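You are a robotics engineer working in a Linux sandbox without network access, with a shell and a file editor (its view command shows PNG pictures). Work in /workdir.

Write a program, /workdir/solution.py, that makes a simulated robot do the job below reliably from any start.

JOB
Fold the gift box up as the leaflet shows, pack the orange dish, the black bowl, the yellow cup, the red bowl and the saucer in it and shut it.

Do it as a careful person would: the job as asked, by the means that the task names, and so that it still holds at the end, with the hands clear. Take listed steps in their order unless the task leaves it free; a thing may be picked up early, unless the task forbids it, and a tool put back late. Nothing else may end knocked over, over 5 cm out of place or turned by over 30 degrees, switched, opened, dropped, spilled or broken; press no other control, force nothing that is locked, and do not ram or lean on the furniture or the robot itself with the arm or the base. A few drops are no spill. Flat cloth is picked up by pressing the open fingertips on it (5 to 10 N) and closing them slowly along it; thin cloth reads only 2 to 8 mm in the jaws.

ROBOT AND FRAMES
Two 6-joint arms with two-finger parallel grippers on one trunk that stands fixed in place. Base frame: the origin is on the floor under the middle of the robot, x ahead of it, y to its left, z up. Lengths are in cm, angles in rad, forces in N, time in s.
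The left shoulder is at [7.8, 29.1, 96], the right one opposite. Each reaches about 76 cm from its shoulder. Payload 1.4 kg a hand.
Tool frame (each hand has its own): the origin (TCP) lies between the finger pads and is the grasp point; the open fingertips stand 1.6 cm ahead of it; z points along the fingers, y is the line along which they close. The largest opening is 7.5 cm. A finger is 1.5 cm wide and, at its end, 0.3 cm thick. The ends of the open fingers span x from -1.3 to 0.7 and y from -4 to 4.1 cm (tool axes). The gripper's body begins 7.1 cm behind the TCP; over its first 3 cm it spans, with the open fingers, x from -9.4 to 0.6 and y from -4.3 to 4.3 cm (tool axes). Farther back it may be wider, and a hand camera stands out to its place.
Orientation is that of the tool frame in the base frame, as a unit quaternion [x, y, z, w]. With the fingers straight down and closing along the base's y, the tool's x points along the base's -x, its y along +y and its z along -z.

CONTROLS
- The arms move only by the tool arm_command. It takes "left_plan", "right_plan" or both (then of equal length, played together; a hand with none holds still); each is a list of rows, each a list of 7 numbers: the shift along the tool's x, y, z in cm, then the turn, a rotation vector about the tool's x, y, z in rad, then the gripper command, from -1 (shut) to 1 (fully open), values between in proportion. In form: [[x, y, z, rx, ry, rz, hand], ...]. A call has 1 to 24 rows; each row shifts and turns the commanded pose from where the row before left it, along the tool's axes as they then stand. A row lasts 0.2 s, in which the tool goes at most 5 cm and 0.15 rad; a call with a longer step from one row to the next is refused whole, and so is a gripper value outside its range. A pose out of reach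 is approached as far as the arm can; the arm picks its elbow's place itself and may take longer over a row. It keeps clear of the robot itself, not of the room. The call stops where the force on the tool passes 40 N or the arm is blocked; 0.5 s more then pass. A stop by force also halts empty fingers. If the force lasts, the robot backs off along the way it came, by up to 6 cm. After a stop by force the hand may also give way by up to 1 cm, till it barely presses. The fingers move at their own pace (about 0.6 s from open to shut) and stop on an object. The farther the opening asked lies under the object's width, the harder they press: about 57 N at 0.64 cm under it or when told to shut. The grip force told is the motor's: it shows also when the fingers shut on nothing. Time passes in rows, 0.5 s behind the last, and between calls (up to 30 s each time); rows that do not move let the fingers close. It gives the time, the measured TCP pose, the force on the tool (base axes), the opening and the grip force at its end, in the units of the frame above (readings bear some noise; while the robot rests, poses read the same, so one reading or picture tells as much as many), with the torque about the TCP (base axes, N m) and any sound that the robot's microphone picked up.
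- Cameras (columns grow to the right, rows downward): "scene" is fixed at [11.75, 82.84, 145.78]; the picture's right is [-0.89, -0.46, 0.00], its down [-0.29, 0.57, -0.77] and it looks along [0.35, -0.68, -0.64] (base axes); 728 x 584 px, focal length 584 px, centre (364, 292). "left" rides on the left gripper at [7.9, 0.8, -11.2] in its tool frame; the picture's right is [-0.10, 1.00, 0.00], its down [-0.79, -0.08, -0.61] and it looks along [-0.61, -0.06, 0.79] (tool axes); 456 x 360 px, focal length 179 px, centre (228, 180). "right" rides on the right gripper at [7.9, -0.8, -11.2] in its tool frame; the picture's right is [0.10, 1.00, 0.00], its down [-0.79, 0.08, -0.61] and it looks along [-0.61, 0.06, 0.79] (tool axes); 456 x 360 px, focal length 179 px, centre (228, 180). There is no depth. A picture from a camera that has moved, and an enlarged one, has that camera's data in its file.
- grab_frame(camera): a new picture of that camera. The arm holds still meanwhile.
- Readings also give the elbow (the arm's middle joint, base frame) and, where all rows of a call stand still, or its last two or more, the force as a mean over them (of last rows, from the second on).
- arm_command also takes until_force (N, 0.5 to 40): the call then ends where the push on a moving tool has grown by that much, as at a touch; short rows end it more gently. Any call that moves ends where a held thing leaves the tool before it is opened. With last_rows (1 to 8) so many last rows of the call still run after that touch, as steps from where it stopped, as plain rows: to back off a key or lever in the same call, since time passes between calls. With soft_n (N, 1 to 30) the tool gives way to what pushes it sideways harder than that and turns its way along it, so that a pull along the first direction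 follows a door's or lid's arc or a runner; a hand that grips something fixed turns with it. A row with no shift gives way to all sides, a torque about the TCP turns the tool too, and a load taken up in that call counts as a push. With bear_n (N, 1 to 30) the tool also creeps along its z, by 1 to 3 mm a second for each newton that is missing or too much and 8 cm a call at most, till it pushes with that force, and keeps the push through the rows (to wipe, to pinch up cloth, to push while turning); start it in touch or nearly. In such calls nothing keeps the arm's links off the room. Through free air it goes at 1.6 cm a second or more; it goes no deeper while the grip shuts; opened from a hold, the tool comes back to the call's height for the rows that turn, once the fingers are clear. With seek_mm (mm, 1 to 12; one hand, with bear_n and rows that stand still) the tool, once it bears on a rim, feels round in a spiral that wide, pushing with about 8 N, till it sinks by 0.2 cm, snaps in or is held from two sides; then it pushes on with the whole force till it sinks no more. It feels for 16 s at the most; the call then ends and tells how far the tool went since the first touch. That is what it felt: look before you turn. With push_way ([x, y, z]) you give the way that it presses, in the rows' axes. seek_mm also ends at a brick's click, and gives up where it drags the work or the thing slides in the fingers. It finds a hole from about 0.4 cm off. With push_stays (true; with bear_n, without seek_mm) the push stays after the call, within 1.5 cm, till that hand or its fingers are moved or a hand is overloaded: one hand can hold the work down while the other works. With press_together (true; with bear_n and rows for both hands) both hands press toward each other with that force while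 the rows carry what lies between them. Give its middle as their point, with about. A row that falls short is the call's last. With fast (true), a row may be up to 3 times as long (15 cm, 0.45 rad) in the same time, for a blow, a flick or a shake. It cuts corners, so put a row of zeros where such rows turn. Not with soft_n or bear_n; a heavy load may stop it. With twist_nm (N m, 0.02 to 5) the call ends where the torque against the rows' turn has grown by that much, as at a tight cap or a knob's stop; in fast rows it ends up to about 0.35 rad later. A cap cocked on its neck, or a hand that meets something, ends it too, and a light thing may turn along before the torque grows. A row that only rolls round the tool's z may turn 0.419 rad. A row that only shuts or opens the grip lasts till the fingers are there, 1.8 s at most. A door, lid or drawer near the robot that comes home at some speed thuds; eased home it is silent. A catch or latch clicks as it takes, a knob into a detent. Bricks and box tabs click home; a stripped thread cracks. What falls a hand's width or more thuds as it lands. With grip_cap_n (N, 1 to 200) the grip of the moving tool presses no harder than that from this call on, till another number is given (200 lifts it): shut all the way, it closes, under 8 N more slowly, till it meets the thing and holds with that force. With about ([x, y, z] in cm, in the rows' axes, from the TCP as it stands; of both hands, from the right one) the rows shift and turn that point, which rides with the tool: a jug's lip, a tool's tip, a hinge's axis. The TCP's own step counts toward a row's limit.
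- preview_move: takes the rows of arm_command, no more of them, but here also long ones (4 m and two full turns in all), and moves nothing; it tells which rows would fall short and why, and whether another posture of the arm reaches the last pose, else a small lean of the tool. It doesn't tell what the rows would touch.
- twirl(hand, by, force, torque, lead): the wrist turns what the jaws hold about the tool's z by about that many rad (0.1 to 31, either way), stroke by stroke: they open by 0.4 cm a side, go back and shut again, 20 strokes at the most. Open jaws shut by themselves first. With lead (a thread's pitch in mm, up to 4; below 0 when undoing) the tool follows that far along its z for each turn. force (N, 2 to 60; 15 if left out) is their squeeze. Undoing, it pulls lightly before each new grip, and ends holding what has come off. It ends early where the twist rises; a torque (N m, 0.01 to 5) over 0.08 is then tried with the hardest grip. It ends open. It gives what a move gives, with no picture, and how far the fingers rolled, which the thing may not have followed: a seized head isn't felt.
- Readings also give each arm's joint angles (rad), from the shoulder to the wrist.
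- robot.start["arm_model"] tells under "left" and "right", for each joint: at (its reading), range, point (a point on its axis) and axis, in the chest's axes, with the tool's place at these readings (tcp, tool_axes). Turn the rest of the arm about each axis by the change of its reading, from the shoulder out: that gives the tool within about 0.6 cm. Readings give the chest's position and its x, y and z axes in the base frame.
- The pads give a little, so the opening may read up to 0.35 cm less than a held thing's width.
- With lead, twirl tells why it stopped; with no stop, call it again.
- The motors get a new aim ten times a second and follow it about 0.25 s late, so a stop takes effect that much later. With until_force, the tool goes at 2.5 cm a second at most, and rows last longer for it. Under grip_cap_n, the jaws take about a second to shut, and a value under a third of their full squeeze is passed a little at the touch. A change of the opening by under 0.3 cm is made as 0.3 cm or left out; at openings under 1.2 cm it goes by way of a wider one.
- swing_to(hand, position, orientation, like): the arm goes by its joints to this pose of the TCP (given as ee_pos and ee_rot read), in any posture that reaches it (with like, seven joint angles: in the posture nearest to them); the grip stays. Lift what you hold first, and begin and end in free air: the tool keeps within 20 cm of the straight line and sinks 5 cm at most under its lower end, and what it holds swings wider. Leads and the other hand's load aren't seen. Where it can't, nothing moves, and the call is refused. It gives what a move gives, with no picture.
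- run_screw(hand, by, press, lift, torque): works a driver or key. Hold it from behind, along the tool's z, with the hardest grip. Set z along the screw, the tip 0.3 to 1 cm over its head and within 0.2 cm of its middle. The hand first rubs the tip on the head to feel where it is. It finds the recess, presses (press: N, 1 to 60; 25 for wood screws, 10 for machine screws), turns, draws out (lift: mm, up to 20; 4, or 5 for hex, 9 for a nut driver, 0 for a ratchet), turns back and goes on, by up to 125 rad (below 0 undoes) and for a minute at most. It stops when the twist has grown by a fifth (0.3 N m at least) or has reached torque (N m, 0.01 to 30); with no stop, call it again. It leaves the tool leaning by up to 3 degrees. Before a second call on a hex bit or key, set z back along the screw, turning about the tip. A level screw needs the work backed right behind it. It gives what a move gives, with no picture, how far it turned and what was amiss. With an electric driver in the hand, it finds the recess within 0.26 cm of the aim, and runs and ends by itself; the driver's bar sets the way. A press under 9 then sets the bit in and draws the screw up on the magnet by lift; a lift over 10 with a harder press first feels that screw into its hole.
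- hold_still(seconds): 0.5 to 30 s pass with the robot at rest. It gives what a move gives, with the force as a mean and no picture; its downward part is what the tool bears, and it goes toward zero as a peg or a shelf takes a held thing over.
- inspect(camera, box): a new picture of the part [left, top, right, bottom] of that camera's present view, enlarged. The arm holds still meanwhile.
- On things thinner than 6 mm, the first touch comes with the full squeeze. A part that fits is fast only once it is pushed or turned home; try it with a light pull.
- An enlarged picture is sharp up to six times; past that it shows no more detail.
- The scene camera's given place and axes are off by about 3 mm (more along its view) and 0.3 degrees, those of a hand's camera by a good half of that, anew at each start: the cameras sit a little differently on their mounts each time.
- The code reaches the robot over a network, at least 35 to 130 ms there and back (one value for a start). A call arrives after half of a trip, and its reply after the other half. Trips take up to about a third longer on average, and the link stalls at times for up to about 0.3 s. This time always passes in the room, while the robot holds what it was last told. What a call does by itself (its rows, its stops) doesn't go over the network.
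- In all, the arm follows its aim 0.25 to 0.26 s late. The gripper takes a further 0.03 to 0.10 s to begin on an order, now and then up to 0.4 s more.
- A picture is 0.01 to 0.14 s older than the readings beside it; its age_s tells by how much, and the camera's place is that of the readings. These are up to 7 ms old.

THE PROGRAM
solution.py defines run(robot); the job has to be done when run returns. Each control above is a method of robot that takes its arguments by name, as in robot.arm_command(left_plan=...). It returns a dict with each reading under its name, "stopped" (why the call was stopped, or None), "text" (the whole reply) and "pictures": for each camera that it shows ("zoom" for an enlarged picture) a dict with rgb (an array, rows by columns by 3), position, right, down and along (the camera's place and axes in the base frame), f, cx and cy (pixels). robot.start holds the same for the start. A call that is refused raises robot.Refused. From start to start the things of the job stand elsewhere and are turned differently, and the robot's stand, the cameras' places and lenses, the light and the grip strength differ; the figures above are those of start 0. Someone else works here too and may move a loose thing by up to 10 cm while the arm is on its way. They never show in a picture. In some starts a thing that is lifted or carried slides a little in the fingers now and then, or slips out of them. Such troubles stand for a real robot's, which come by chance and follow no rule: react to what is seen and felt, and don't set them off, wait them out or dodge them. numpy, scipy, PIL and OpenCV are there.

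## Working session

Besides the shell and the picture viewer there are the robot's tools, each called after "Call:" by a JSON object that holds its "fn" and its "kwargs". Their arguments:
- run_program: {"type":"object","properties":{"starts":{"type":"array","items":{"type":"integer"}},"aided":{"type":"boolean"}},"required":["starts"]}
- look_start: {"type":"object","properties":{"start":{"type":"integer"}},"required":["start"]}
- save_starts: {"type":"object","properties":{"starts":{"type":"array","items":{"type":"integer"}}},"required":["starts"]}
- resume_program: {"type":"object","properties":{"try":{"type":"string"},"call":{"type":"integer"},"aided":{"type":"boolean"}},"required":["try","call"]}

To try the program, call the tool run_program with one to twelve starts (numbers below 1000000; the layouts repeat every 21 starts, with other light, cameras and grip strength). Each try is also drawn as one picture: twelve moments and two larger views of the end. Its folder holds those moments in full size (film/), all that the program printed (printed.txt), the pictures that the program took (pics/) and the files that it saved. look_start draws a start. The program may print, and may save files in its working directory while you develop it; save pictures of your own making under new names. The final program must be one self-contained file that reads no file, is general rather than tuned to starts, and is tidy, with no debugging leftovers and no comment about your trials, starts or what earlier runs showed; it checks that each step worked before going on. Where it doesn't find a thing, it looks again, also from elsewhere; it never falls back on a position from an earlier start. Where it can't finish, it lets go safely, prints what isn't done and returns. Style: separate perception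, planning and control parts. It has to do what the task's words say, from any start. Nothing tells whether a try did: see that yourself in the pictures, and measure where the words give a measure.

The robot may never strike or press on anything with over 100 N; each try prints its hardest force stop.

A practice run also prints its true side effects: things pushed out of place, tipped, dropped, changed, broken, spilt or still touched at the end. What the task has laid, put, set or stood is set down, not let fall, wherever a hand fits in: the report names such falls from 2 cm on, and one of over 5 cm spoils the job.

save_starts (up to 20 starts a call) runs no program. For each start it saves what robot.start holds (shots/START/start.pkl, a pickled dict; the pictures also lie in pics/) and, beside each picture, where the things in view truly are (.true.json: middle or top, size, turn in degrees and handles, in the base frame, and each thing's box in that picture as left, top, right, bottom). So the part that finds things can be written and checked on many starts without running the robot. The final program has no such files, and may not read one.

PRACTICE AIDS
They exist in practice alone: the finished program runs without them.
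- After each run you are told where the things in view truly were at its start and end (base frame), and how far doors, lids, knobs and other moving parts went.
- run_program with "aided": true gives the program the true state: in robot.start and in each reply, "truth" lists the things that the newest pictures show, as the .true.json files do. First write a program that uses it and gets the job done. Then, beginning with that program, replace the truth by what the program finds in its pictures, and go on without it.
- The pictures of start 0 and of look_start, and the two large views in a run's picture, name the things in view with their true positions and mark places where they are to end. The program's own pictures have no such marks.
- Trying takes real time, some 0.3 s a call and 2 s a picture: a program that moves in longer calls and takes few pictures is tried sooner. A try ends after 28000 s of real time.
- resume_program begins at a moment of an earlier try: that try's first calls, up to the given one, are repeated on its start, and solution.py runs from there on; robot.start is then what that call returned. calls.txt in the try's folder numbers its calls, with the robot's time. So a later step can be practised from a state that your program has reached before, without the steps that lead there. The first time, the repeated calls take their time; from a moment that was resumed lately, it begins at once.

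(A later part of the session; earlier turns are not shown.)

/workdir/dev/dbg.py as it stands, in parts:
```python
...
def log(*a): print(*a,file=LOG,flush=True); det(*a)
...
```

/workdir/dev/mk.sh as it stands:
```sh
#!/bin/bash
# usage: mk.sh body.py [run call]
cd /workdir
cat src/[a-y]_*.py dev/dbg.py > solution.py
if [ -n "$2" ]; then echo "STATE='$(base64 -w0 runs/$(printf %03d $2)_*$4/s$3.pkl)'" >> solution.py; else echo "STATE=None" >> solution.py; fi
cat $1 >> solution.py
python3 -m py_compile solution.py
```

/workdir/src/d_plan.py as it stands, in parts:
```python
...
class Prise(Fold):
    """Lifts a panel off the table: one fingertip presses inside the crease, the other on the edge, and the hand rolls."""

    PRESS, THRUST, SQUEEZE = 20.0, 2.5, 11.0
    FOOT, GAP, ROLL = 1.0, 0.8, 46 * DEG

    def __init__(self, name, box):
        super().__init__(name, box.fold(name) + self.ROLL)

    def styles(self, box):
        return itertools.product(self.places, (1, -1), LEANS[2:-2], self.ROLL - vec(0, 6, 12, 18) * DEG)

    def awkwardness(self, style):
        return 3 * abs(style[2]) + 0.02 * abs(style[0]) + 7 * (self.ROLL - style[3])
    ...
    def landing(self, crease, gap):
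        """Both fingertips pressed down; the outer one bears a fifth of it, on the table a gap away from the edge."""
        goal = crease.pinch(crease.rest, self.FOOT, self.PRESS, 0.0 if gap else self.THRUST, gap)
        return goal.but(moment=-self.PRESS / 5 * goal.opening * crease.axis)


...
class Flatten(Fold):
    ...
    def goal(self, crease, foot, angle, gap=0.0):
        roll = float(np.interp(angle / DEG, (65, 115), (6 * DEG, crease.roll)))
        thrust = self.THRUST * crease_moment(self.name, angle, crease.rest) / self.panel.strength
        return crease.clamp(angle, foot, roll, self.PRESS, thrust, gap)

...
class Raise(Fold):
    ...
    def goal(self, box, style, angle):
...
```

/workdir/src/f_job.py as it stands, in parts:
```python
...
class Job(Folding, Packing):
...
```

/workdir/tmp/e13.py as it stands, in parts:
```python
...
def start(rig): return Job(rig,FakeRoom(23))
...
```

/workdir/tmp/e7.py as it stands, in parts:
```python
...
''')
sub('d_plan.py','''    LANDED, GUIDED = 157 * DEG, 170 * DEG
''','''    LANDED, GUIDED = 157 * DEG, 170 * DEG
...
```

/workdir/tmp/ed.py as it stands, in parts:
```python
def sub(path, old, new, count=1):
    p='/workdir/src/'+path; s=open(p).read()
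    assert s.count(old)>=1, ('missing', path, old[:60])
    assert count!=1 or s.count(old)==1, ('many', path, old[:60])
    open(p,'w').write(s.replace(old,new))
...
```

```bash
cd /workdir && sed -n 360,690p src/f_job.py
```

```text
        for begin, end in zip(marks, marks[1:]):
            path = [task.goal(box, style, angle) for angle in steps(begin, end, 4 * DEG)]
            self.insist(hand, [goal.but(offset) for goal in path], 5, holder, dwell=1)
            back = unit(path[-1].force)
            offset = offset + back * np.clip((path[-1].point - arm.point(path[-1].at)) @ back, -1.0, 2.0)
        self.wait(5)
        path = [task.astride(task.outcome(box), style, opening) for opening in steps(-0.5, 2.6, 0.5).clip(0)]
        self.insist(hand, path + [path[-1].backed(7)], 7, holder)
        self.lift(OTHER[hand], 8)
        self.review_front(hand, (32, 54, 12, 6), (45, 4, 22, 6))

    def tuck(self, task):
        hand, style = self.get_ready(task, 5)
        holder, box = self.arms[OTHER[hand]].goal, self.box
        self.rig.settle(hand, unloaded(task.goals(box, style)[0]), 0.4, 8)
        first, *_, last = task.angles(box)
        path = [task.goal(box, style, angle) for angle in (first, *steps(first, last, 4 * DEG))]
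        self.insist(hand, path, 5, holder, grip_cap_n=200)
        self.insist(hand, [path[-1].but(opening=0.0)], 5, holder, dwell=4)
        self.pinch_walls(task, box, holder)
        self.lift(OTHER[hand], 8)
        self.review_front(hand, *task.RESULTS)

    def pinch_again(self, task):
        hand, style = self.get_ready(task, 6)
        self.rig.settle(hand, task.goals(self.box, style)[0], 0.3, 8)
        self.pinch_walls(task, self.box)
        self.review_front(hand, *task.RESULTS)

    def pinch_walls(self, task, box, holder=None):
        """Slides the jaws down both walls to the floor and shuts them."""
        hand, style = task.way.hand, task.way.style
        path = [task.pinch(box, style, *stage) for stage in ((3.0, 1.9, 3), (2.0, 2.15, 4), (1.0, 2.4, 4))]
        self.insist(hand, path, 4, holder, dwell=2, grip_cap_n=200)
        short = np.clip((self.arms[hand].point(path[-1].at) - path[-1].point)[2], 0.0, 1.0)
        self.insist(hand, [path[-1].but(-1.5 * short * UP)], 4, holder, dwell=2)
        path = [task.pinch(box, style, 1.0 - short, max(width, 1.0), 0).but(opening=width)
                for width in (2.0, 1.6, 1.2, 0.8) for _ in range(4)]
        self.insist(hand, path, 4, holder)
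        self.clench(hand, path[-1])
        path = [path[-1].but(opening=opening) for opening in steps(0.6, 2.6, 0.4)]
        self.insist(hand, path + [path[-1].but(8 * UP)], 7, holder)

    def seat(self, task):
        hand, style = self.get_ready(task, 4)
        goal = task.goals(self.box, style)[0]
        self.rig.settle(hand, unloaded(goal).but(UP), 0.2)
        self.insist(hand, [goal.but(force=-press * UP) for press in (4, 8, 12, 16, 20, 25) for _ in range(3)], 4)
        self.lift(hand, 6)
        if self.rig.clicks >= 2:
            self.belief.lock()
            self.review_front(hand, (90, 90, 90, 1.5))
        else:
            self.review_front(hand, *Tuck.RESULTS)

    def review_lid(self, hand, *guesses):
        """Tells which of some shapes, each the back wall's and the lid's angle and their spread, the lid has taken."""
        self.belief.loosen_place(0.4)
        guesses = [(self.box.copy(**dict(zip(LID, vec(*guess[:2]) * DEG))), dict.fromkeys(LID, guess[2] * DEG))
                   for guess in guesses]
        self.review(hand, LID[1:], guesses)

    def lift_lid(self, task):
        hand, style = self.get_ready(task, 6)
        box, first = self.box, self.box.fold("back wall")
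        astride = task.goal(box, style, first, 2.4)
        self.rig.move({hand: [astride.backed(4.5)]}, 8, free=True)
        self.rig.settle(hand, astride, 0.3, 8)
        self.insist(hand, [astride.but(opening=1.0), astride.but(opening=0.0)], 5, dwell=4, grip_cap_n=16)
        self.insist(hand, [task.goal(box, style, angle) for angle in steps(first, task.peak, 4 * DEG)], 7)
        self.wait(4)
        rest = 13 * DEG
        box = box.folded("back wall", rest)
        path = [unloaded(task.goal(box, style, angle)) for angle in steps(task.peak, rest, 5 * DEG)]
        path += [task.goal(box, style, rest, opening) for opening in (0.6, 1.2, 2.4)]
        self.insist(hand, path + [path[-1].backed(6)], 8)
        self.lift(OTHER[hand], 8, task.holding.opening)
        self.belief.loosen("flap", 5 * DEG)
        self.review_lid(hand, (12, 5, 6))

    def sweep(self, task, box, first, last, speed=8):
        self.insist(task.way.hand, [task.goal(box, task.way.style, angle) for angle in steps(first, last, 3 * DEG)], speed)

    def push_lid(self, task):
        hand, style = self.get_ready(task, 5)
        box = self.box
        self.rig.settle(hand, unloaded(task.goals(box, style)[0]), 0.4, 8)
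        self.sweep(task, box, task.rest(box), task.peak)
        self.wait(4)
        path = [unloaded(task.goal(box, style, angle)) for angle in steps(task.peak, 44 * DEG, 4 * DEG)]
        self.insist(hand, path + [path[-1].backed(6)], 8)
        self.lift(OTHER[hand], 8, task.holding.opening)
        self.review_lid(hand, (46, 8, 7), (box.fold("back wall") / DEG, box.fold("lid") / DEG, 6))

    def shut(self, task):
        hand, style = self.get_ready(task, 5)
        box, other, horn = self.box, OTHER[hand], task.holding

        def lean(first, last, slack, press):
            return [horn.leaning(box, task.holder.style, angle, slack, press) for angle in steps(first, last, 6 * DEG)]

        def bear(angle, press):
            """Returns whether the lid has come down to the angle."""
            goal = task.goal(box, style, angle)
            self.insist(hand, [goal.but(force=-press * UP)], 4, dwell=2)
            return self.arms[hand].point()[2] < goal.point[2] + 0.1

        self.rig.settle(hand, unloaded(task.goals(box, style)[0]), 0.4, 8)
        self.sweep(task, box, task.rest(box), task.UPRIGHT)
        self.insist(other, lean(0, 0, 0.35, 0) + lean(0, horn.WIDE, 0.35, 0) + lean(horn.WIDE, horn.WIDE, 0, 3), 5)
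        self.sweep(task, box, task.UPRIGHT, task.LANDED, 6)
        bear(task.LANDED, 2)
        self.insist(other, lean(horn.WIDE, horn.STEEP, 0.1, 2), 3, dwell=1)
        for angle in steps(task.LANDED, task.GUIDED, 4.5 * DEG):
            bear(angle, 3)
        guided = any(bear(task.GUIDED, press) for press in (4, 6, 8, 10, 12))
        if not guided:
            self.lift(hand, 15)
        path = lean(horn.STEEP, 45 * DEG, 0.4, 0)
        self.insist(other, path + [path[-1].backed(2), path[-1].backed(9)], 5)
        if guided:
            for press in (5, 9):
                bear(task.peak, press)
            self.wait(4)
            self.lift(hand, 15)
        self.wait(8)
        self.review_lid(hand, *Shut.RESULTS)

    def press_lid(self, task):
        hand, style = self.get_ready(task, 6)
        goal = task.goals(self.box, style)[0]
        self.insist(hand, [unloaded(goal), goal], 4, dwell=2)
        self.wait(8)
        self.lift(hand, 15)
        self.wait(8)
        self.review_lid(hand, *Shut.RESULTS)


# ======================================================================================
# Control: the dishes
# ======================================================================================

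class Packing(Looking):
    GRIP = 20.0

    def spot_dish(self, hand, name, around, half):
        """Where the hand's camera sees a dish on the level of a point near it; None if it doesn't."""
        view = self.rig.view(hand)
        centre, score = find_dish(view, colour_kinds(view), DISHES[name], around, (half, half))
        return centre if score > 0.45 else None

    def take(self, task):
        """Grips a dish, after feeling the table beside it; returns the goal at which it does."""
        name, hand, (_, heading, *grip) = task.name, task.taken.hand, task.taken.style
        arm, planned, heading = self.arms[hand], self.room.dishes[name], heading + self.box.yaw
        taking = task.taking(self.box, planned)
        self.rest(OTHER[hand])
        self.travel(hand, taking.goal(planned, heading, *grip).backed(6))
        centre = self.spot_dish(hand, name, planned, 13)
        if centre is None:
            del self.room.dishes[name]
            raise Changed(f"the {name} isn't where it was")
        self.room.dishes[name] = centre
        if np.linalg.norm(centre - planned) > 3:
            raise Changed(f"the {name} isn't where it was")
        goal = taking.goal(centre, heading, *grip)
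        self.rig.settle(hand, goal.backed(3), 0.2, 8)
        centre = self.spot_dish(hand, name, centre, 2)
        if centre is None:
            raise Setback(f"the {name} can't be seen from close by")
        goal = taking.goal(centre, heading, *grip)
        touch = goal.but((TABLE - lowest_tip(goal.tcp, goal.rot, goal.opening)) * UP, force=-4 * UP)
        self.insist(hand, [goal.backed(2), goal, touch], 4, dwell=1)
        centre[2] = lowest_tip(*arm.pose(), arm.opening)
        felt = self.spot_dish(hand, name, centre, 1.5)
        goal = taking.goal(centre if felt is None else felt, heading, *grip)
        self.insist(hand, [goal], 4, dwell=1)
        self.insist(hand, [goal.but(opening=0.0)], 4, dwell=6, grip_cap_n=self.GRIP)
        return goal

    def holds(self, task):
        return task.width - 0.9 < self.arms[task.way.hand].opening < task.width + 0.5

    def set_down(self, hand, goal):
        """Lowers a held dish till it bears on what is under it, and opens the jaws slowly."""
        arm, holding = self.arms[hand], goal.but(opening=None)
        self.rig.settle(hand, holding.but(3 * UP), 0.2, 8)
        self.insist(hand, [holding.but(UP), holding, holding.but(force=-3.5 * UP)], 3, dwell=1)
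        down = holding.but(point=arm.point(goal.at), force=-UP)
        path = [down.but(opening=opening) for opening in steps(arm.opening, goal.opening, 0.4) for _ in range(2)]
        self.insist(hand, path, 4, dwell=2)
        self.insist(hand, [unloaded(path[-1]).but(height * UP) for height in (0, 2.5, 7)], 5, free=True)

    def bring(self, task, taken):
        """Takes a dish from the goal at which it was gripped to the task's spot."""
        hand, name, style = task.way.hand, task.name, task.way.style
        arm = self.arms[hand]

        def check_grip():
            if not self.holds(task):
                raise Setback(f"the {name} isn't in the hand")

        check_grip()
        self.rig.move({hand: [taken.but(7 * UP, opening=None)]}, 8, free=True)
        check_grip()
        self.travel(hand, task.goals(self.box, style)[1], name)
        check_grip()
        if isinstance(task, Pack):
            view = self.rig.view(hand)
            view.hide(arm.point(TIP - UP) + (DISHES[name].points - UP) * 1.3, 0.3)
            if not (self.belief.update(view) or self.belief.update(self.picture("scene"))):
                raise Setback("the box isn't as expected")
        self.set_down(hand, task.goals(self.box, style)[0])

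    def transfer(self, task):
        """Moves a dish, or puts it back if it can't be brought to its spot; then looks where it stands."""
        hand, name, taken = task.way.hand, task.name, self.take(task)
        try:
            self.bring(task, taken)
        except Setback:
            if self.holds(task) and self.arms[hand].squeeze > 3:
                self.rig.move({hand: [unloaded(self.arms[hand].goal).but(5 * UP, opening=None)]}, 8, free=True)
                self.travel(hand, taken.but(7 * UP), name)
                self.set_down(hand, taken)
            raise
        finally:
            del self.room.dishes[name]
        centre = self.spot_dish(hand, name, self.box.point(task.way.style[0]), 3)
        if centre is not None:
            self.room.dishes[name] = centre

    def count_packed(self):
        """A dish that lies in the box is packed, unless it would hinder the lid and can be taken again."""
        for name, centre in list(self.room.dishes.items()):
            spot, task = self.box.local(centre), Pack(name, self.box)
            if self.belief.locked and np.abs(spot[:2]).max() < 7.5 and (
                    task.gaps(spot[None], self.box)[0] > -0.8 or self.planner.attempts[str(task)] > 3
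                    or self.planner.choose_transfer(task, self.box) == math.inf):
                self.belief.contents[name] = vec(*spot[:2], CARD)
                del self.room.dishes[name]


# ======================================================================================
# The job
# ======================================================================================

class Job(Folding, Packing):
    SKILLS = {Drag: Folding.drag, Slide: Folding.drag, Prise: Folding.prise, Bend: Folding.bend,
              Flatten: Folding.flatten, Swing: Folding.swing, Raise: Folding.raise_front, Break: Folding.break_top,
              Tuck: Folding.tuck, Pinch: Folding.pinch_again, Seat: Folding.seat, Lift: Folding.lift_lid,
              Push: Folding.push_lid, Shut: Folding.shut, Press: Folding.press_lid,
              Park: Packing.transfer, Draw: Packing.transfer, Pack: Packing.transfer}
    SETBACKS = 6

    def __init__(self, robot):
        super().__init__(robot)
        self.doubts = None      # after a setback, the creases that may have changed

    def carry_out(self, task):
        """Makes one attempt at a task."""
        if self.planner.attempts[str(task)] >= task.tries:
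            raise Failed(f"no attempt to {task} has worked")
        try:
            self.SKILLS[type(task)](self, task)
        except Changed as change:
            print(f"{task}: {change}")
            self.let_go_of_all()
        except Setback as setback:
            print(f"{task}: {setback}")
            self.doubts = [name for name in task.touched if not (self.belief.locked and name in FRONT)]
        finally:
            self.planner.note(task)

    def take_stock(self):
        self.let_go_of_all()
        self.belief.loosen_place(1.5)
        for name in self.doubts:
            self.belief.loosen(name, 15 * DEG)
        self.review(min(HANDS, key=lambda hand: np.linalg.norm(self.arms[hand].point() - self.box.point(UP))), self.doubts)
        self.doubts = None

    def step(self):
        """Does the next task; returns whether there was one."""
        if self.doubts is not None:
            self.take_stock()
        self.seek_dishes()
        self.count_packed()
        task = self.planner.plan(self.box)
        if task:
            self.carry_out(task)
        else:
            for hand in HANDS:
                self.rest(hand)
        return task is not None

    def work(self):
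        setbacks = 0
        while setbacks < self.SETBACKS:
            try:
                if not self.step():
                    return
                setbacks = 0
            except Setback as setback:
                print(setback)
                setbacks += 1
                self.doubts = list(self.doubts or []) if setbacks < 3 else [
                    name for name in NAMES[1:] if not (self.belief.locked and name in FRONT)]
        raise Failed("things aren't as expected")

    def give_up(self, reason):
        self.let_go_of_all()
        for hand in HANDS:
            with contextlib.suppress(Setback):
                self.rest(hand)
        left = dict.fromkeys(str(task) for task, _ in self.planner.remaining(self.box))
        print(f"Stopped, as {reason}. Not done: {', '.join(left) or 'clear the hands'}.")


def run(robot):
    job = Job(robot)
    try:
        job.survey()
        job.work()
        print("The box is folded, packed and shut.")
    except (Failed, Setback) as reason:
        job.give_up(reason)
```

```bash
cd /workdir && cat src/e_control.py; cat dev/dbg.py
```

```text
# ======================================================================================
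# Control
# ======================================================================================

class Arm:
    """One arm: turns goals into rows, allowing for its calibration, friction and softness."""

    def __init__(self, hand, belief, reply):
        self.hand, self.belief = hand, belief
        self.q = None
        self.read(reply)
        self.aim = self.q.copy()            # joint angles last commanded
        self.aim_pose = self.read_pose
        self.sag = np.zeros(6)              # lag at rest that is neither friction nor load
        self.heading = np.zeros(6)          # the way each joint last went
        self.grip = self.opening
        self.goal = Goal(self.point(), self.pose()[1])

    def read(self, reply):
        q = np.array(reply[self.hand + "_joint angles"])[[0, 1, 3, 4, 5, 6]]
        if self.q is not None:
            self.belief.arm_moved(self.hand, q - self.q)
        self.q = q
        self.read_pose = (np.array(reply[self.hand + "_ee_pos"]),
                          Rotation.from_quat(reply[self.hand + "_ee_rot"]).as_matrix())
        self.opening = reply[self.hand + "_opening"]
        self.squeeze = reply[self.hand + "_grasp_force"]
        self.wrench = np.array([*reply[self.hand + "_wrist_force"], *reply[self.hand + "_moment"]])

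    @property
    def strain(self):
        """Each joint's lag behind its command: its torque over its stiffness."""
        return self.aim - self.q - self.sag

    def twist_per_state(self):
        return self.belief.arm_twist(self.hand, self.q, self.strain)

    def pose(self):
        """The true TCP and orientation, as far as they are known."""
        twist = self.twist_per_state() @ self.belief.mean
        return self.read_pose[0] + twist[:3], turn(twist[3:]) @ self.read_pose[1]

    def point(self, at=TIP):
        tcp, rot = self.pose()
        return tcp + rot @ at

    def load(self, at=TIP):
        """The force that the tool exerts at a point, from the joints' lag."""
        tcp, rot = self.read_pose
        per_newton = jacobian(self.hand, self.q, tcp + rot @ at)[:3].T / 100 / JOINT_STIFFNESS[:, None]
        lag = self.strain - JOINT_SLACK * self.heading
        return np.linalg.lstsq(per_newton / JOINT_SLACK[:, None], lag / JOINT_SLACK, rcond=None)[0]

    def lag_for(self, q, goal):
        tcp, rot = forward(self.hand, q)
        lag = give(self.hand, q, tcp + rot @ goal.at, goal.force, goal.moment)
        return lag / max(1.0, overreach(self.hand, q, lag))

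    def posture(self):
        """The joint angles of a faultless arm that had its tool where this one truly is."""
        q = inverse(self.hand, *self.pose())
        return q if joint_margin(q) > -0.2 else self.q

    def joints_for(self, goal, guess):
        """The readings at which the tool is truly at a goal, and the lag that exerts its load."""
        q = guess
        for _ in range(3):
            lag = self.lag_for(q, goal)
            twist = self.belief.arm_twist(self.hand, q, lag) @ self.belief.mean
            q = inverse(self.hand, goal.tcp - twist[:3], turn(-twist[3:]) @ goal.rot)
            if joint_margin(q) < -0.1:
                raise Setback(f"the {self.hand} hand can't reach {np.round(goal.point)}")
        return q, self.lag_for(q, goal)

    def waypoints(self, goals, step, turn_step):
        """Goals a row apart, from where the tool is; a load sets in gently, as the tool may not be in touch yet."""
        last = self.goal.but(point=self.point(self.goal.at), rot=self.pose()[1])
        for goal in goals:
            count = None
            while count != 1:
                distance = np.linalg.norm(goal.point - last.tcp - last.rot @ goal.at)
                force_step = min(6.0, 1.2 + 0.5 * np.linalg.norm(last.force))
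                count = math.ceil(max(1, distance / step, np.linalg.norm(rotvec_of(last.rot.T @ goal.rot)) / turn_step,
                                      np.linalg.norm(goal.force - last.force) / force_step) - 1e-6)
                last = last.toward(goal, 1 / count)
                yield last

    def aims(self, goals, step, turn_step):
        """Joint commands with finger openings, one a row."""
        q, lag, aims = self.q, self.lag_for(self.q, self.goal), []
        for goal in self.waypoints(goals, step, turn_step):
            q_next, lag_next = self.joints_for(goal, q)
            self.heading = np.where(np.abs(q_next - q) > 0.0015, np.sign(q_next - q),
                                    np.where(np.abs(lag_next - lag) > 0.003, np.sign(lag_next - lag), self.heading))
            q, lag = q_next, lag_next
            if goal.opening is not None:
                self.grip = goal.opening
            aims.append((q + lag + self.sag + JOINT_SLACK * self.heading, self.grip))
        self.goal = goals[-1]
        return aims

    def rows(self, aims, limit=1):
        rows = []
        for aim, grip in aims:
            self.aim = np.clip(aim, JOINT_LOW, JOINT_HIGH)
            (tcp, rot), (tcp_next, rot_next) = self.aim_pose, forward(self.hand, self.aim)
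            spin = rotvec_of(rot.T @ rot_next)
            count = math.ceil(max(1, np.linalg.norm(tcp_next - tcp) / 4.9 / limit, np.linalg.norm(spin) / 0.148 / limit))
            for i in range(count):
                shift = (rot @ turn(spin * i / count)).T @ (tcp_next - tcp) / count
                rows.append([*shift.tolist(), *(spin / count).tolist(),
                             float(np.clip(2 * grip / FULL_OPENING - 1, -1, 1))])
            self.aim_pose = tcp_next, rot_next
        return rows

    def learn_sag(self):
        """After a move through free air, the lag that friction doesn't explain is sag; if it is far too
        much for that, the robot's commanded pose isn't where it was taken to be."""
        lag = self.aim - self.q - JOINT_SLACK * self.heading
        if np.abs(lag).max() < 0.05:
            self.sag = lag
        else:
            self.aim = self.aim - lag + self.sag
            self.aim_pose = forward(self.hand, self.aim)

    def infer_command(self):
        """The robot has not taken the rows as given; the motors' torque tells where its command is."""
        self.aim = self.q + self.sag - give(self.hand, self.q, self.read_pose[0], self.wrench[:3], 100 * self.wrench[3:])
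        self.aim_pose = forward(self.hand, self.aim)
        self.goal = Goal(self.point(), self.pose()[1], force=self.load())

    def forget_command(self):
        """The robot has set its commanded pose to the measured one."""
        self.aim, self.aim_pose = self.q.copy(), self.read_pose
        self.heading = np.zeros(6)
        self.goal = Goal(self.point(), self.pose()[1])


class Rig:
    """Both arms and the cameras."""

    def __init__(self, robot):
        self.robot = robot
        self.belief = Belief()
        self.arms = {hand: Arm(hand, self.belief, robot.start) for hand in HANDS}
        self.scene_picture = robot.start["pictures"]["scene"]
        self.clicks = 0

    @property
    def box(self):
        return self.belief.box

    def call(self, name, **arguments):
        try:
            reply = getattr(self.robot, name)(**arguments)
        except self.robot.Refused as refusal:
            for arm in self.arms.values():
                arm.infer_command()
            raise Setback(f"a call was refused: {refusal}") from refusal
        if "left_joint angles" in reply:
            for arm in self.arms.values():
                arm.read(reply)
        self.clicks += reply["text"].partition("heard:")[2].partition("\n")[0].count("click")
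        return reply

    def play(self, plans, **options):
        """Sends rows, which have to be played to their end."""
        length = max(len(rows) for rows in plans.values())
        for rows in plans.values():
            rows += [[0.0] * 6 + rows[-1][6:]] * (length - len(rows))
        for first in range(0, length, 24):
            reply = self.call("arm_command", **options,
                              **{hand + "_plan": rows[first:first + 24] for hand, rows in plans.items()})
            if reply["stopped"]:
                for hand in plans:
                    self.arms[hand].forget_command()
                raise Setback(reply["stopped"])
            if "out of reach" in reply["text"]:
                for hand in plans:
                    self.arms[hand].infer_command()
                raise Setback("a move fell short")

    def move(self, goals, speed=10.0, free=False, dwell=0, **options):
        """Takes hands through lists of goals at about that many cm a second."""
        plans = {}
        for hand, path in goals.items():
            arm = self.arms[hand]
            aims = arm.aims(path, speed * 0.2, min(0.13, speed * 0.025))
            plans[hand] = arm.rows(aims + aims[-1:] * dwell)
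        self.play(plans, **options)
        if free:
            for hand in goals:
                self.arms[hand].learn_sag()

    def settle(self, hand, goal, tolerance=0.25, speed=10.0):
        """Moves through free air and corrects until the tool is at the goal."""
        arm = self.arms[hand]
        for _ in range(3):
            self.move({hand: [goal]}, speed, free=True)
            if (np.linalg.norm(arm.point(goal.at) - goal.point) < tolerance
                    and np.linalg.norm(rotvec_of(arm.pose()[1].T @ goal.rot)) < tolerance / 10):
                break

    def view(self, camera, picture=None):
        """A picture with its camera corrected and the robot's own parts masked."""
        if picture is None:
            picture = self.call("grab_frame", camera=camera)["pictures"][camera]
        if camera == "scene":
            matrix = np.zeros((6, len(self.belief.mean)))
            matrix[:, Belief.SCENE] = np.eye(6)
            view = View(picture, np.array(picture["position"], float), matrix)
        else:
            view = View(picture, self.arms[camera].read_pose[0], self.arms[camera].twist_per_state())
        view.correct(self.belief.mean)
        for hand, arm in self.arms.items():
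            tcp, rot = arm.pose()
            hulls = [hull @ rot.T + tcp for hull in hand_hulls(arm.opening)]
            if hand == camera:
                hulls = hulls[:-2]
            else:
                hulls += link_hulls(hand, arm.q)
            for hull in hulls:
                view.hide(hull, 0.15 if hand == camera else 0.5)
        return view

    def scene_close_up(self, centre, radius):
        """An enlarged view from the scene camera."""
        whole = self.view("scene", self.scene_picture)
        pixel, depth = whole.project(centre)
        height, width = whole.hidden.shape
        half = min(radius * whole.f / depth / height * 2, 1.0) * vec(width, height) / 2
        pixel = np.clip(pixel, half, vec(width, height) - half)
        window = [int(v) for v in (*(pixel - half), *(pixel + half))]
        return self.view("scene", self.call("inspect", camera="scene", box=window)["pictures"]["zoom"])


import pickle, traceback, base64, time, json, zlib, sys, types
np.set_printoptions(precision=2, suppress=True, linewidth=200)
LOG=open('log.txt','w'); DET=open('detail.txt','w')
def det(*a): print(*a,file=DET,flush=True)
def log(*a): print(*a,file=LOG,flush=True); det(*a)
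D=math.degrees; RAD=math.radians
def overlay(box,view):
    z=2 if view.rgb.shape[1]<500 else 1.25
    im=cv2.resize(view.rgb,None,fx=z,fy=z,interpolation=cv2.INTER_CUBIC).copy()
    index,points,across,miss,w=match_rims(box,view,3)
    for p,m,ww in zip(view.project(points)[0],miss,w):
        cv2.circle(im,tuple(((p+.5)*z*4).astype(int).tolist()),5,(0,255,0) if ww>.2 and abs(m)<1.5*(1 if z==2 else 2) else (255,0,0),-1,cv2.LINE_AA,2)
    return im
class Spy:
    def __init__(s,robot,n): s.r=robot; s.n=n; s.start=robot.start; s.Refused=robot.Refused; s.truth={}; s.fresh={}; s.t=0; s.upd(robot.start)
    def upd(s,r):
        if r.get('truth'):
            s.fresh={t['name']:t for t in r['truth']}; s.truth.update(s.fresh)
        s.t=r.get('t',s.t)
    def __getattr__(s,name):
        def f(**k):
            s.n+=1
            r=getattr(s.r,name)(**k); s.upd(r)
            if r.get('stopped'): (det if 'left the tool' in r['stopped'] else log)('  ',s.n,'STOP',r['stopped'][11:62])
            for l in r['text'].split('\n'):
                if any(w in l for w in('click','heard','short','thud')) and name!='preview_move': log('  ',s.n,'TXT',l.replace('out of reach, approached as far as the arm can','SHORT')[:130])
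            return r
        return f
def tname(n): return 'gift box '+n.replace('near','left').replace('far','right').replace('wing','lid wing').replace('flap','lid flap')
def short(n): return 'Fw' if n=='far wing' else ''.join(w[0] for w in n.split()) if ' ' in n else n
def state_line(rig,names=None,truth=None):
    b=rig.box; T=truth or rig.robot.fresh; t=T.get('gift box'); out=[]
    for n in NAMES[1:]:
        now=T.get(tname(n),{}).get('now'); a=D(b.angles[n])
        if (names is None and abs(a)>3 and not 83<a<93) or n in (names or ()) or (now is not None and abs(now-a)>(5 if names is None else 7) and n not in('wall top','inner wall')):
            out.append(f"{short(n)} {a:.0f}"+(f"±{D(rig.belief.spread(n)):.0f}" if rig.belief.spread(n)>.04 else '')+(f"/{now:.0f}" if now is not None else ''))
    return f"{b.x:.0f},{b.y:.0f},{D(b.yaw):.0f}"+(f"(e{math.hypot(t['centre'][0]-b.x,t['centre'][1]-b.y):.1f})"+(f" tilt{t['tilt']}" if t['tilt']>2 else '') if t else '')+' '+' '.join(out)
def show(rig,hand,goal):
    a=rig.arms[hand]; b=rig.box; at=goal.at
    det(f"   {rig.robot.n} {hand[0]} at",b.local(a.point(at)).round(1),'goal',b.local(goal.point).round(1),'drot',np.degrees(b.rot.T@rotvec_of(a.pose()[1]@goal.rot.T)).round(),'F',(b.rot.T@a.load(at)).round(),'o',a.opening,a.squeeze,rig.devs[hand].split(']')[1])
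def freeze(job):
    r=job.rig.robot; job.rig.robot=None; pic=job.rig.scene_picture; job.rig.scene_picture={**pic,'rgb':np.zeros_like(pic['rgb'])}
    try: return pickle.dumps((r.n,r.truth,job))
    finally: job.rig.robot=r; job.rig.scene_picture=pic
_m=sys.modules.setdefault('sol',types.ModuleType('sol'))
for _k,_v in list(globals().items()):
    if isinstance(_v,type) and _v.__module__==Job.__module__: setattr(_m,_k,_v)
for _k,_v in vars(_m).items():
    if isinstance(_v,type): _v.__module__='sol'
def mark(job,tag=''):
    open(f's{job.rig.robot.n}.pkl','wb').write(zlib.compress(freeze(job)))
    if tag: log('MARK',job.rig.robot.n,tag)
def tfold(rig,n): return RAD(rig.robot.truth[tname(n)]['now'])
_update=Belief.update
def update(self,view,*a,**k):
    rig=JOB.rig; before=(self.mean.copy(),self.cov.copy()); ok=_update(self,view,*a,**k); f=self.last_fit
    d={k:v for k,v in vars(view).items() if k not in('log','rgb')}
    open(f'v{rig.robot.n:04d}.pkl','wb').write(zlib.compress(pickle.dumps((before,d,cv2.imencode('.png',view.rgb)[1],rig.robot.fresh,self.mean,self.locked,self.contents))))
    det(f" {rig.robot.n} {'look' if ok else 'NOFIT'} {'scene' if view.rgb.shape[1]>500 else 'hand'} sh{f.share:.2f}/{f.matched}/{f.surprise:.0f}",state_line(rig))
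    if not ok: NOFIT.append(rig.robot.n)
    cv2.imwrite(f'o{rig.robot.n:04d}.jpg',overlay(rig.box,view)[...,::-1],[1,85])
    return ok
NOFIT=[]
Belief.update=update
_spot=Packing.spot_dish
def spot(self,hand,name,around,half):
    view=self.rig.view(hand); centre,score=find_dish(view,colour_kinds(view),DISHES[name],around,(half,half)); t=self.rig.robot.fresh.get(name)
    det(f' {self.rig.robot.n} spot {name} {score:.2f}',centre.round(1),t and (t['centre'],t.get('tilt')))
    im=cv2.resize(view.rgb,None,fx=2,fy=2,interpolation=cv2.INTER_CUBIC)
    for p in view.project(centre+DISHES[name].points)[0]: cv2.circle(im,tuple(((p+.5)*8).astype(int).tolist()),5,(0,255,0),-1,cv2.LINE_AA,2)
    cv2.imwrite(f'o{self.rig.robot.n:04d}.jpg',im[...,::-1],[1,85])
    return centre if score>0.45 else None
Packing.spot_dish=spot
_move=Rig.move
def move(self,goals,speed=10.0,free=False,**k):
    _move(self,goals,speed,free,**k)
    if not free:
        for h in goals: show(self,h,goals[h][-1])
Rig.move=move
_play=Rig.play
def play(self,plans,**k):
    n0=self.robot.n; ends={h:self.arms[h].aim_pose for h in plans}
    def dev(h,pose): a=self.arms[h]; return f"{h[0]} dev {(pose[0]-a.read_pose[0]).round(1)} {np.linalg.norm(pose[0]-a.read_pose[0]):.1f} {np.linalg.norm(rotvec_of(pose[1]@a.read_pose[1].T)):.2f} W{np.linalg.norm(a.wrench[:3]):.0f}"
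    try: _play(self,plans,**k)
    except Setback as e:
        if 'stopped in row' in str(e) and 'left the' not in str(e):
            row=int(str(e).split()[3])+24*(self.robot.n-n0-1)
            for h,rows in plans.items():
                t,R=ends[h]
                for r in rows[row:][::-1]: R=R@turn(r[3:6]).T; t=t-R@vec(*r[:3])
                log('     ',dev(h,(t,R)),row,len(rows))
        raise
    self.devs={h:dev(h,ends[h]) for h in plans}
Rig.play=play
def print(*a,**k):
    import builtins
    builtins.print(*a,**k) if k else (det if 'stopped in' in str(a[0]) else log)('  !',*a)
_carry_out=Job.carry_out
def carry_out(self,task):
    r=self.rig.robot; mark(self); w=task.way; n,t=r.n,r.t; NOFIT.clear()
    head=f"{n} {type(task).__name__} {short(task.name)} {w.hand[0]}({','.join(f'{x:.1f}' for x in w.style if np.ndim(x)==0)})"
    det('##',head,task.holder and task.holder.style)
    try: _carry_out(self,task)
    finally:
        extra=''
        if task.name in DISHES:
            c=self.room.dishes.get(task.name); T=r.truth.get(task.name)
            extra=f" at {None if c is None else self.box.local(c).round(1)} want {np.round(w.style[0][:2],1)}"+(f" true {self.box.local(T['centre']).round(1)} tilt {T.get('tilt')}" if T else '')
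        if isinstance(task,(Drag,Slide)): extra=f"want {(task.path[-1]*vec(1,1,57.3)).round()} yaw/{r.fresh.get('gift box',{}).get('yaw')}"
        names=FRONT if isinstance(task,(Raise,Break,Seat)) else ['back wall','lid'] if isinstance(task,(Lift,Push,Press)) else [task.name]
        log(head,f'{r.t-t:.0f}s',state_line(self.rig,names),extra,f'nofit{sorted(set(NOFIT))}' if NOFIT else '')
Job.carry_out=carry_out
def peek(job,tag,hand,names=('front wall','wall top','inner wall'),cams=('scene',)):
    f={}
    for c in (*cams,hand): job.rig.call('grab_frame',camera=c); f.update(job.rig.robot.fresh)
    a=job.arms[hand]; b=job.box; t=f.get('gift box',{})
    log(f"  {job.rig.robot.n} t{job.rig.robot.t:.0f} {tag}",' '.join(f"{short(n)} {f[tname(n)]['now']:.0f}" for n in names if tname(n) in f),t.get('centre'),t.get('yaw'),t.get('tilt'),f"S{a.squeeze:.0f} o{a.opening:.2f}",b.local(a.point(a.goal.at)).round(1),b.local(a.goal.point).round(1),(b.rot.T@a.load(a.goal.at)).round())
def main(job): job.work()
def run(robot):
    global JOB
    t0=time.time()
    try:
        if STATE:
            n,truth,JOB=pickle.loads(zlib.decompress(base64.b64decode(STATE))); JOB.rig.robot=Spy(robot,n); JOB.rig.robot.truth=truth
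        else:
            JOB=Job(Spy(robot,0)); JOB.survey(); log('begin',state_line(JOB.rig),list(JOB.room.dishes))
        main(JOB)
    except Exception: log(traceback.format_exc()[-500:])
    log(f'end {JOB.rig.robot.n} t{JOB.rig.robot.t:.0f} wall {time.time()-t0:.0f}')
_learn=Arm.learn_sag
def learn(self):
    lag=self.aim-self.q-JOINT_SLACK*self.heading
    if abs(lag).max()>0.04: det(f'  {JOB.rig.robot.n} RESYNC' if abs(lag).max()>=0.05 else f'  {JOB.rig.robot.n} bigsag',self.hand[0],(lag*1000).round())
    _learn(self)
Arm.learn_sag=learn
```

```bash
cd /workdir && cat tmp/pr.py; cat tmp/ed.py; cat tmp/empty.py; python3 dev/c.py 76
```

```text
import re,glob,sys
for d in sorted(glob.glob(f'/workdir/runs/{sys.argv[1]}_*')):
    L=open(d+'/detail.txt').read().split('## ')[1:]; out=[]
    for t in L:
        h=t.split('\n')[0].split()
        if h[1]!='Prise' or h[2] not in sys.argv[2].split(','): continue
        res=re.findall(r'\n\d+ Prise .*? (-?\d+),(-?\d+),(-?\d+).*?\b'+h[2]+r' -?\d+(?:±\d+)?(?:/(-?\d+))?',t)
        S=re.findall(r'F \[(.*?)\] o ([\d.]+) ([\d.]+)\s+([\d.]+) ([\d.]+)',t)
        k=[i for i,s in enumerate(S) if float(s[2])>5]
        k=k[0] if k else len(S)-2
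        if res: out.append(f"{h[2]}{h[3][0]}{h[3].split(',',2)[2][:-1]}@{res[0][0]},{res[0][1]} z{S[k][0].split()[-1][:-1]} dev{S[k][3]} S"+'>'.join(f'{float(s[2]):.0f}' for s in S[k:-1])+f"={res[0][3]}")
    print(d.split('start')[1],' | '.join(out))
def sub(path, old, new, count=1):
    p='/workdir/src/'+path; s=open(p).read()
    assert s.count(old)>=1, ('missing', path, old[:60])
    assert count!=1 or s.count(old)==1, ('many', path, old[:60])
    open(p,'w').write(s.replace(old,new))
def between(path, first, last, new):
    """replace from the start of `first` up to (not including) `last`"""
    p='/workdir/src/'+path; s=open(p).read()
    assert s.count(first)==1, ('first', s.count(first), first[:60])
    i=s.index(first); j=s.index(last,i+len(first)) if last else len(s)
    open(p,'w').write(s[:i]+new+s[j:])

0: Pns16 Bns63 Piw15 D D Pfs4 Pfs18 Bfs64 Ffs82 Ffs83 Fns82 Fns86 nfe84 [the black bowl isn't where it was] Parb Parb D D ffe84(b92) D nbe85 fbe84 @284Ra:46,1,24 @297Br:46,59,9(b19) @313Tu:90,78,101 [click, click] @330Se:89,90,89 D Pnw20 Bnw64 Fnw98 PFw0 PFw6 D PFw5 PFw11 D PFw11 PFw21 BFw64 FFw98 D Pflap10 Pflap23 Bflap65 Fflap76 @555Li:~11,-1 @569Pu:~37,-0 [the box isn't as expected] Paco! Paco Pacb Pacy Pacr Pacs @727Sh:~91,93 |end 755 t1668 wall 1945

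3: Pns14 Bns55 Piw16 Parr D Pfs8 Pfs8 D Pfs11 Pfs11 Pfs23 Bfs65 Ffs82 Fns79 Ffs85 Fns84 nfe85 D ffe84(b93) [the yellow cup isn't where it was] nbe~-1 nbe85 fbe84 [the yellow cup isn't where it was] @284Ra:~-0,1,15 @292Ra:47,1,23 @305Br:54,35,11 @321Tu:52,36(b46),69(b61) @337Tu:52,35(b47),71(b62) @355Tu:52,36(b48),72(b63) [the yellow cup isn't where it was] Pary! D @394Tu:52,36(b47),72(b62) D [the yellow cup isn't where it was] @426Tu:51,36(b45),71 @436Tu:52,36(b49),72(b62) @453Tu:52,36(b48),72(b63) @471Tu:52,35(b68),72(b40) @488Tu:52,36(b47),72(b62) [the yellow cup isn't where it was] Pary! D [STOP543 F] @527Tu:89(b52),53(b44),107(b64) @562Tu:52,36(b49),74(b63) D @594Tu:52,36(b49),74(b63) [the yellow cup isn't where it was] @613Tu:52,36(b48),74(b63) @621Tu:52,35(b48),74(b63) @638Tu:52,35(b48),74(b63) |sol.Failed: no attempt to tuck the inner wall has worked |end 638 t1606 wall 2046

5: Parr Pars D D Pns16 Bns45 D Bns63 Piw14 Pfs14 Bfs62 Ffs75 D Ffs84 D Fns82 Fns85 nfe85 ffe85(b93) nbe85 fbe78 @291Ra:38,1,34(b22) @304Br:36,2(b47),60(b17) @320Tu:52,33(b45),72(b18) D @363Tu:52,32(b46),71(b60) @382Tu:52,33(b46),72(b61) @398Tu:52,33(b46),72(b60) @415Tu:52,33(b45),72(b60) @434Tu:52,33(b46),72(b60) D @464Tu:52,33(b47),72(b61) D @498Tu:52,33(b46),72(b60) @518Tu:52,33(b47),72(b61) @535Tu:52,33(b46),72(b61) @552Tu:53,33(b47),72(b62) D D @598Tu:53,33(b46),72(b60) @616Tu:53,33(b46),72(b60) @633Tu:53,33(b46),72(b61) @650Tu:53,33(b46),72(b61) |sol.Failed: no attempt to tuck the inner wall has worked |end 650 t1635 wall 2085

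6: Pns3 D D Pns19 Bns18 D Bns60 Piw18 Pfs0 Pfs4 D Pfs6 Pfs8 D Pfs7 Pfs20 Bfs64 Ffs82 Ffs82 Fns79 Fns81 nfe85 ffe84(b92) nbe84 Pars D D fbe84 @371Ra:47,1,20 D @400Br:21(b40),2(b49),70(b18) @417Tu:13(b89),1(b78),83(b101) @434Se:13(b91),1(b78),83(b101) @443Se:13(b91),1(b78),83(b101) D @467Se:13(b91),0(b81),76(b104) @477Se:13(b89),0(b78),76(b101) D @500Se:13(b88),0(b81),76(b104) @510Se:14(b89),0(b78),76(b101) D @534Se:13(b89),0(b81),76(b104) @545Se:13(b90),0(b81),76(b104) D @568Se:16(b89),0(b78),76(b101) @578Se:16(b91),0(b78),76(b101) D @601Se:13(b88),0(b81),76(b104) @611Se:13(b57),0(b52),76(b64) @622Tu:12(b92),1(b78),83(b101) D @657Se:12(b90),1(b78),82(b101) @669Se:13(b90),1(b78),82(b101) D @692Se:~91,~80,~102 |sol.Failed: no attempt to seat the inner wall has worked |end 692 t1608 wall 1985

8: Pns20 Bns62 Piw12 D Pfs10 Pfs21 Bfs64 Ffs82 Fns78 Ffs82 Fns84 nfe85 Pars D ffe85(b93) nbe85 fbe83 [the yellow cup isn't where it was] @221Ra:~-0,1,13 @229Ra:45,1,26 @242Br:46,55,15(b23) @258Tu:90,78,101 [click, click] @277Se:89,90,89 D Pnw17 Bnw58 Fnw93 PFw8 PFw23 BFw64 FFw99 D Pflap18 Pflap28 Bflap65 Fflap76 @429Li:~11,3 @444Pu:~35,4 Paco Pacb Pacy Pacr Pacs @554Sh:~84,80 |sol.Failed: no hand can shut the lid |end 584 t1397 wall 1726

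12: D Paro D Pns16 Bns62 Piw16 Pfs8 D Pfs22 Bfs63 Ffs82 Ffs84 D Fns77 Fns85 nfe85 ffe84 nbe79 fbe84 @261Ra:43,4,26 @274Br:44,59,10(b22) @289Tu:90,70(b78),108 @305Se:90,70(b78),108 @313Se:90,70(b78),107 @322Se:90,70(b78),107 D @344Se:90,70(b78),105 @353Se:89,71,104 @361Se:89,72,102 @370Se:89,72,100 D @396Se:51,52,63 @405Tu:52,53,62 @423Tu:90,77,102 [click, click] @440Se:89,89,90 Pnw12 Bnw58 Fnw97 PFw12 D PFw13 PFw13 D BFw63 FFw98 Pars D Pflap19 Bflap64 Fflap76 @613Li:~3,15 @628Pu:~1,28 @641Pu:~0,36 Paco Pacb! Pacb [the box isn't as expected] Pacy! Pacy Pacr Pacs @803Sh:2(b89),~90 |end 829 t1955 wall 2320

14: Pns15 Bns64 Piw13 Pars D Pfs3 Pfs10 Pfs8 D Pfs11 D Pfs11 Pfs26 Bfs64 Ffs79 D Ffs84 [STOP227 F] Fns65 Fns80 D Fns85 nfe85 ffe85(b93) nbe85 fbe85 @327Ra:45,6,24 @341Br:46,51,19 @357Tu:90,76,103 [click, click] @375Se:90,92,87 Pnw4 D Pnw19 Bnw65 Fnw98 PFw12 PFw29 BFw65 FFw98 D Pflap18 Bflap64 Fflap77 @526Li:~10,-1 @541Pu:~37,-0 Paco [the black bowl can't be seen from close ] Pacb [the black bowl isn't where it was] Pacb! D Pacb Pacy Pacr Pacs @683Sh:~89,92 |end 710 t1718 wall 2045

18: Pns17 Bns64 D Piw15 Pfs0 Pfs3 Pfs5 D Pfs7 Pfs9 D Pfs10 Pfs18 Bfs64 Ffs81 D Ffs86 Fns81 Fns82 nfe85 ffe85 nbe85 fbe84 @300Ra:45,4,26 @313Br:22,4(b50),70(b19) @328Ra:12(b22),2(b50),60(b20) @343Ra:12(b47),1,60(b19) @355Br:12(b34),1(b38),60(b7) @370Tu:13(b89),4(b78),86(b101) @388Se:13(b92),4(b78),86(b101) [STOP402 F] @395Se:8(b92),3(b81),84(b104) D @434Se:12(b91),3(b81),78(b104) D @458Se:12(b90),3(b81),76(b104) D @480Se:12(b91),3(b81),76(b104) @489Se:12(b90),3(b81),75(b104) D @512Se:12(b90),3(b81),75(b104) D @533Se:12(b90),3(b81),75(b104) @542Se:12,3(b48),75(b23) D @563Ra:12,1(b48),68(b24) @577Ra:12,1(b48),68(b23) D @604Ra:12,1(b48),68(b24) @617Ra:12,1(b47),68(b25) D @642Ra:12,2(b53),86(b30) @655Ra:12(b4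),1(b51),71(b30) [the orange dish isn't where it was] [the left hand can't reach [42. -0. 87.]] [the right hand can't reach [ 47. -23.  8] [the right hand can't reach [ 46. -21.  8] @667Ra:12,1(b48),71(b27) [the orange dish isn't where it was] @671Ra:~8,1(b49),71(b27) D @693Ra:12,1(b46),68(b27) @706Ra:12,2(b47),84(b29) D @731Ra:12,1(b52),79(b34) @745Ra:12,1(b52),79(b34) |sol.Failed: no attempt to raise the inner wall has worked |end 745 t1828 wall 2150
```

```bash
cd /workdir && cat > tmp/e1.py <<'E'
from ed import *
sub('d_plan.py','''    PRESS, THRUST, SQUEEZE = 20.0, 2.5, 11.0
''','''    PRESS, THRUST, SQUEEZE = 20.0, 2.5, 11.0
    SHARE = 0.2
''')
sub('d_plan.py','moment=-self.PRESS / 5 * goal.opening','moment=-self.SHARE * self.PRESS * goal.opening')
E
cd tmp && python3 e1.py && cd .. && cat > tmp/x11.py <<'E'
_prise=Job.SKILLS[Prise]
def prise(self,task):
    if task.name.startswith('far'):
        v=(self.planner.attempts[str(task)]+int(abs(self.rig.robot.start['left_ee_pos'][0])*100))%4
        if v&1: task.SHARE=0.36
        if v&2: task.THRUST,task.SQUEEZE,task.PRESS=4.5,13.0,22.0
        log(f'  ! V{v}')
    _prise(self,task)
Job.SKILLS[Prise]=prise
E
dev/mk.sh tmp/x11.py
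```

```text
(no output)
```

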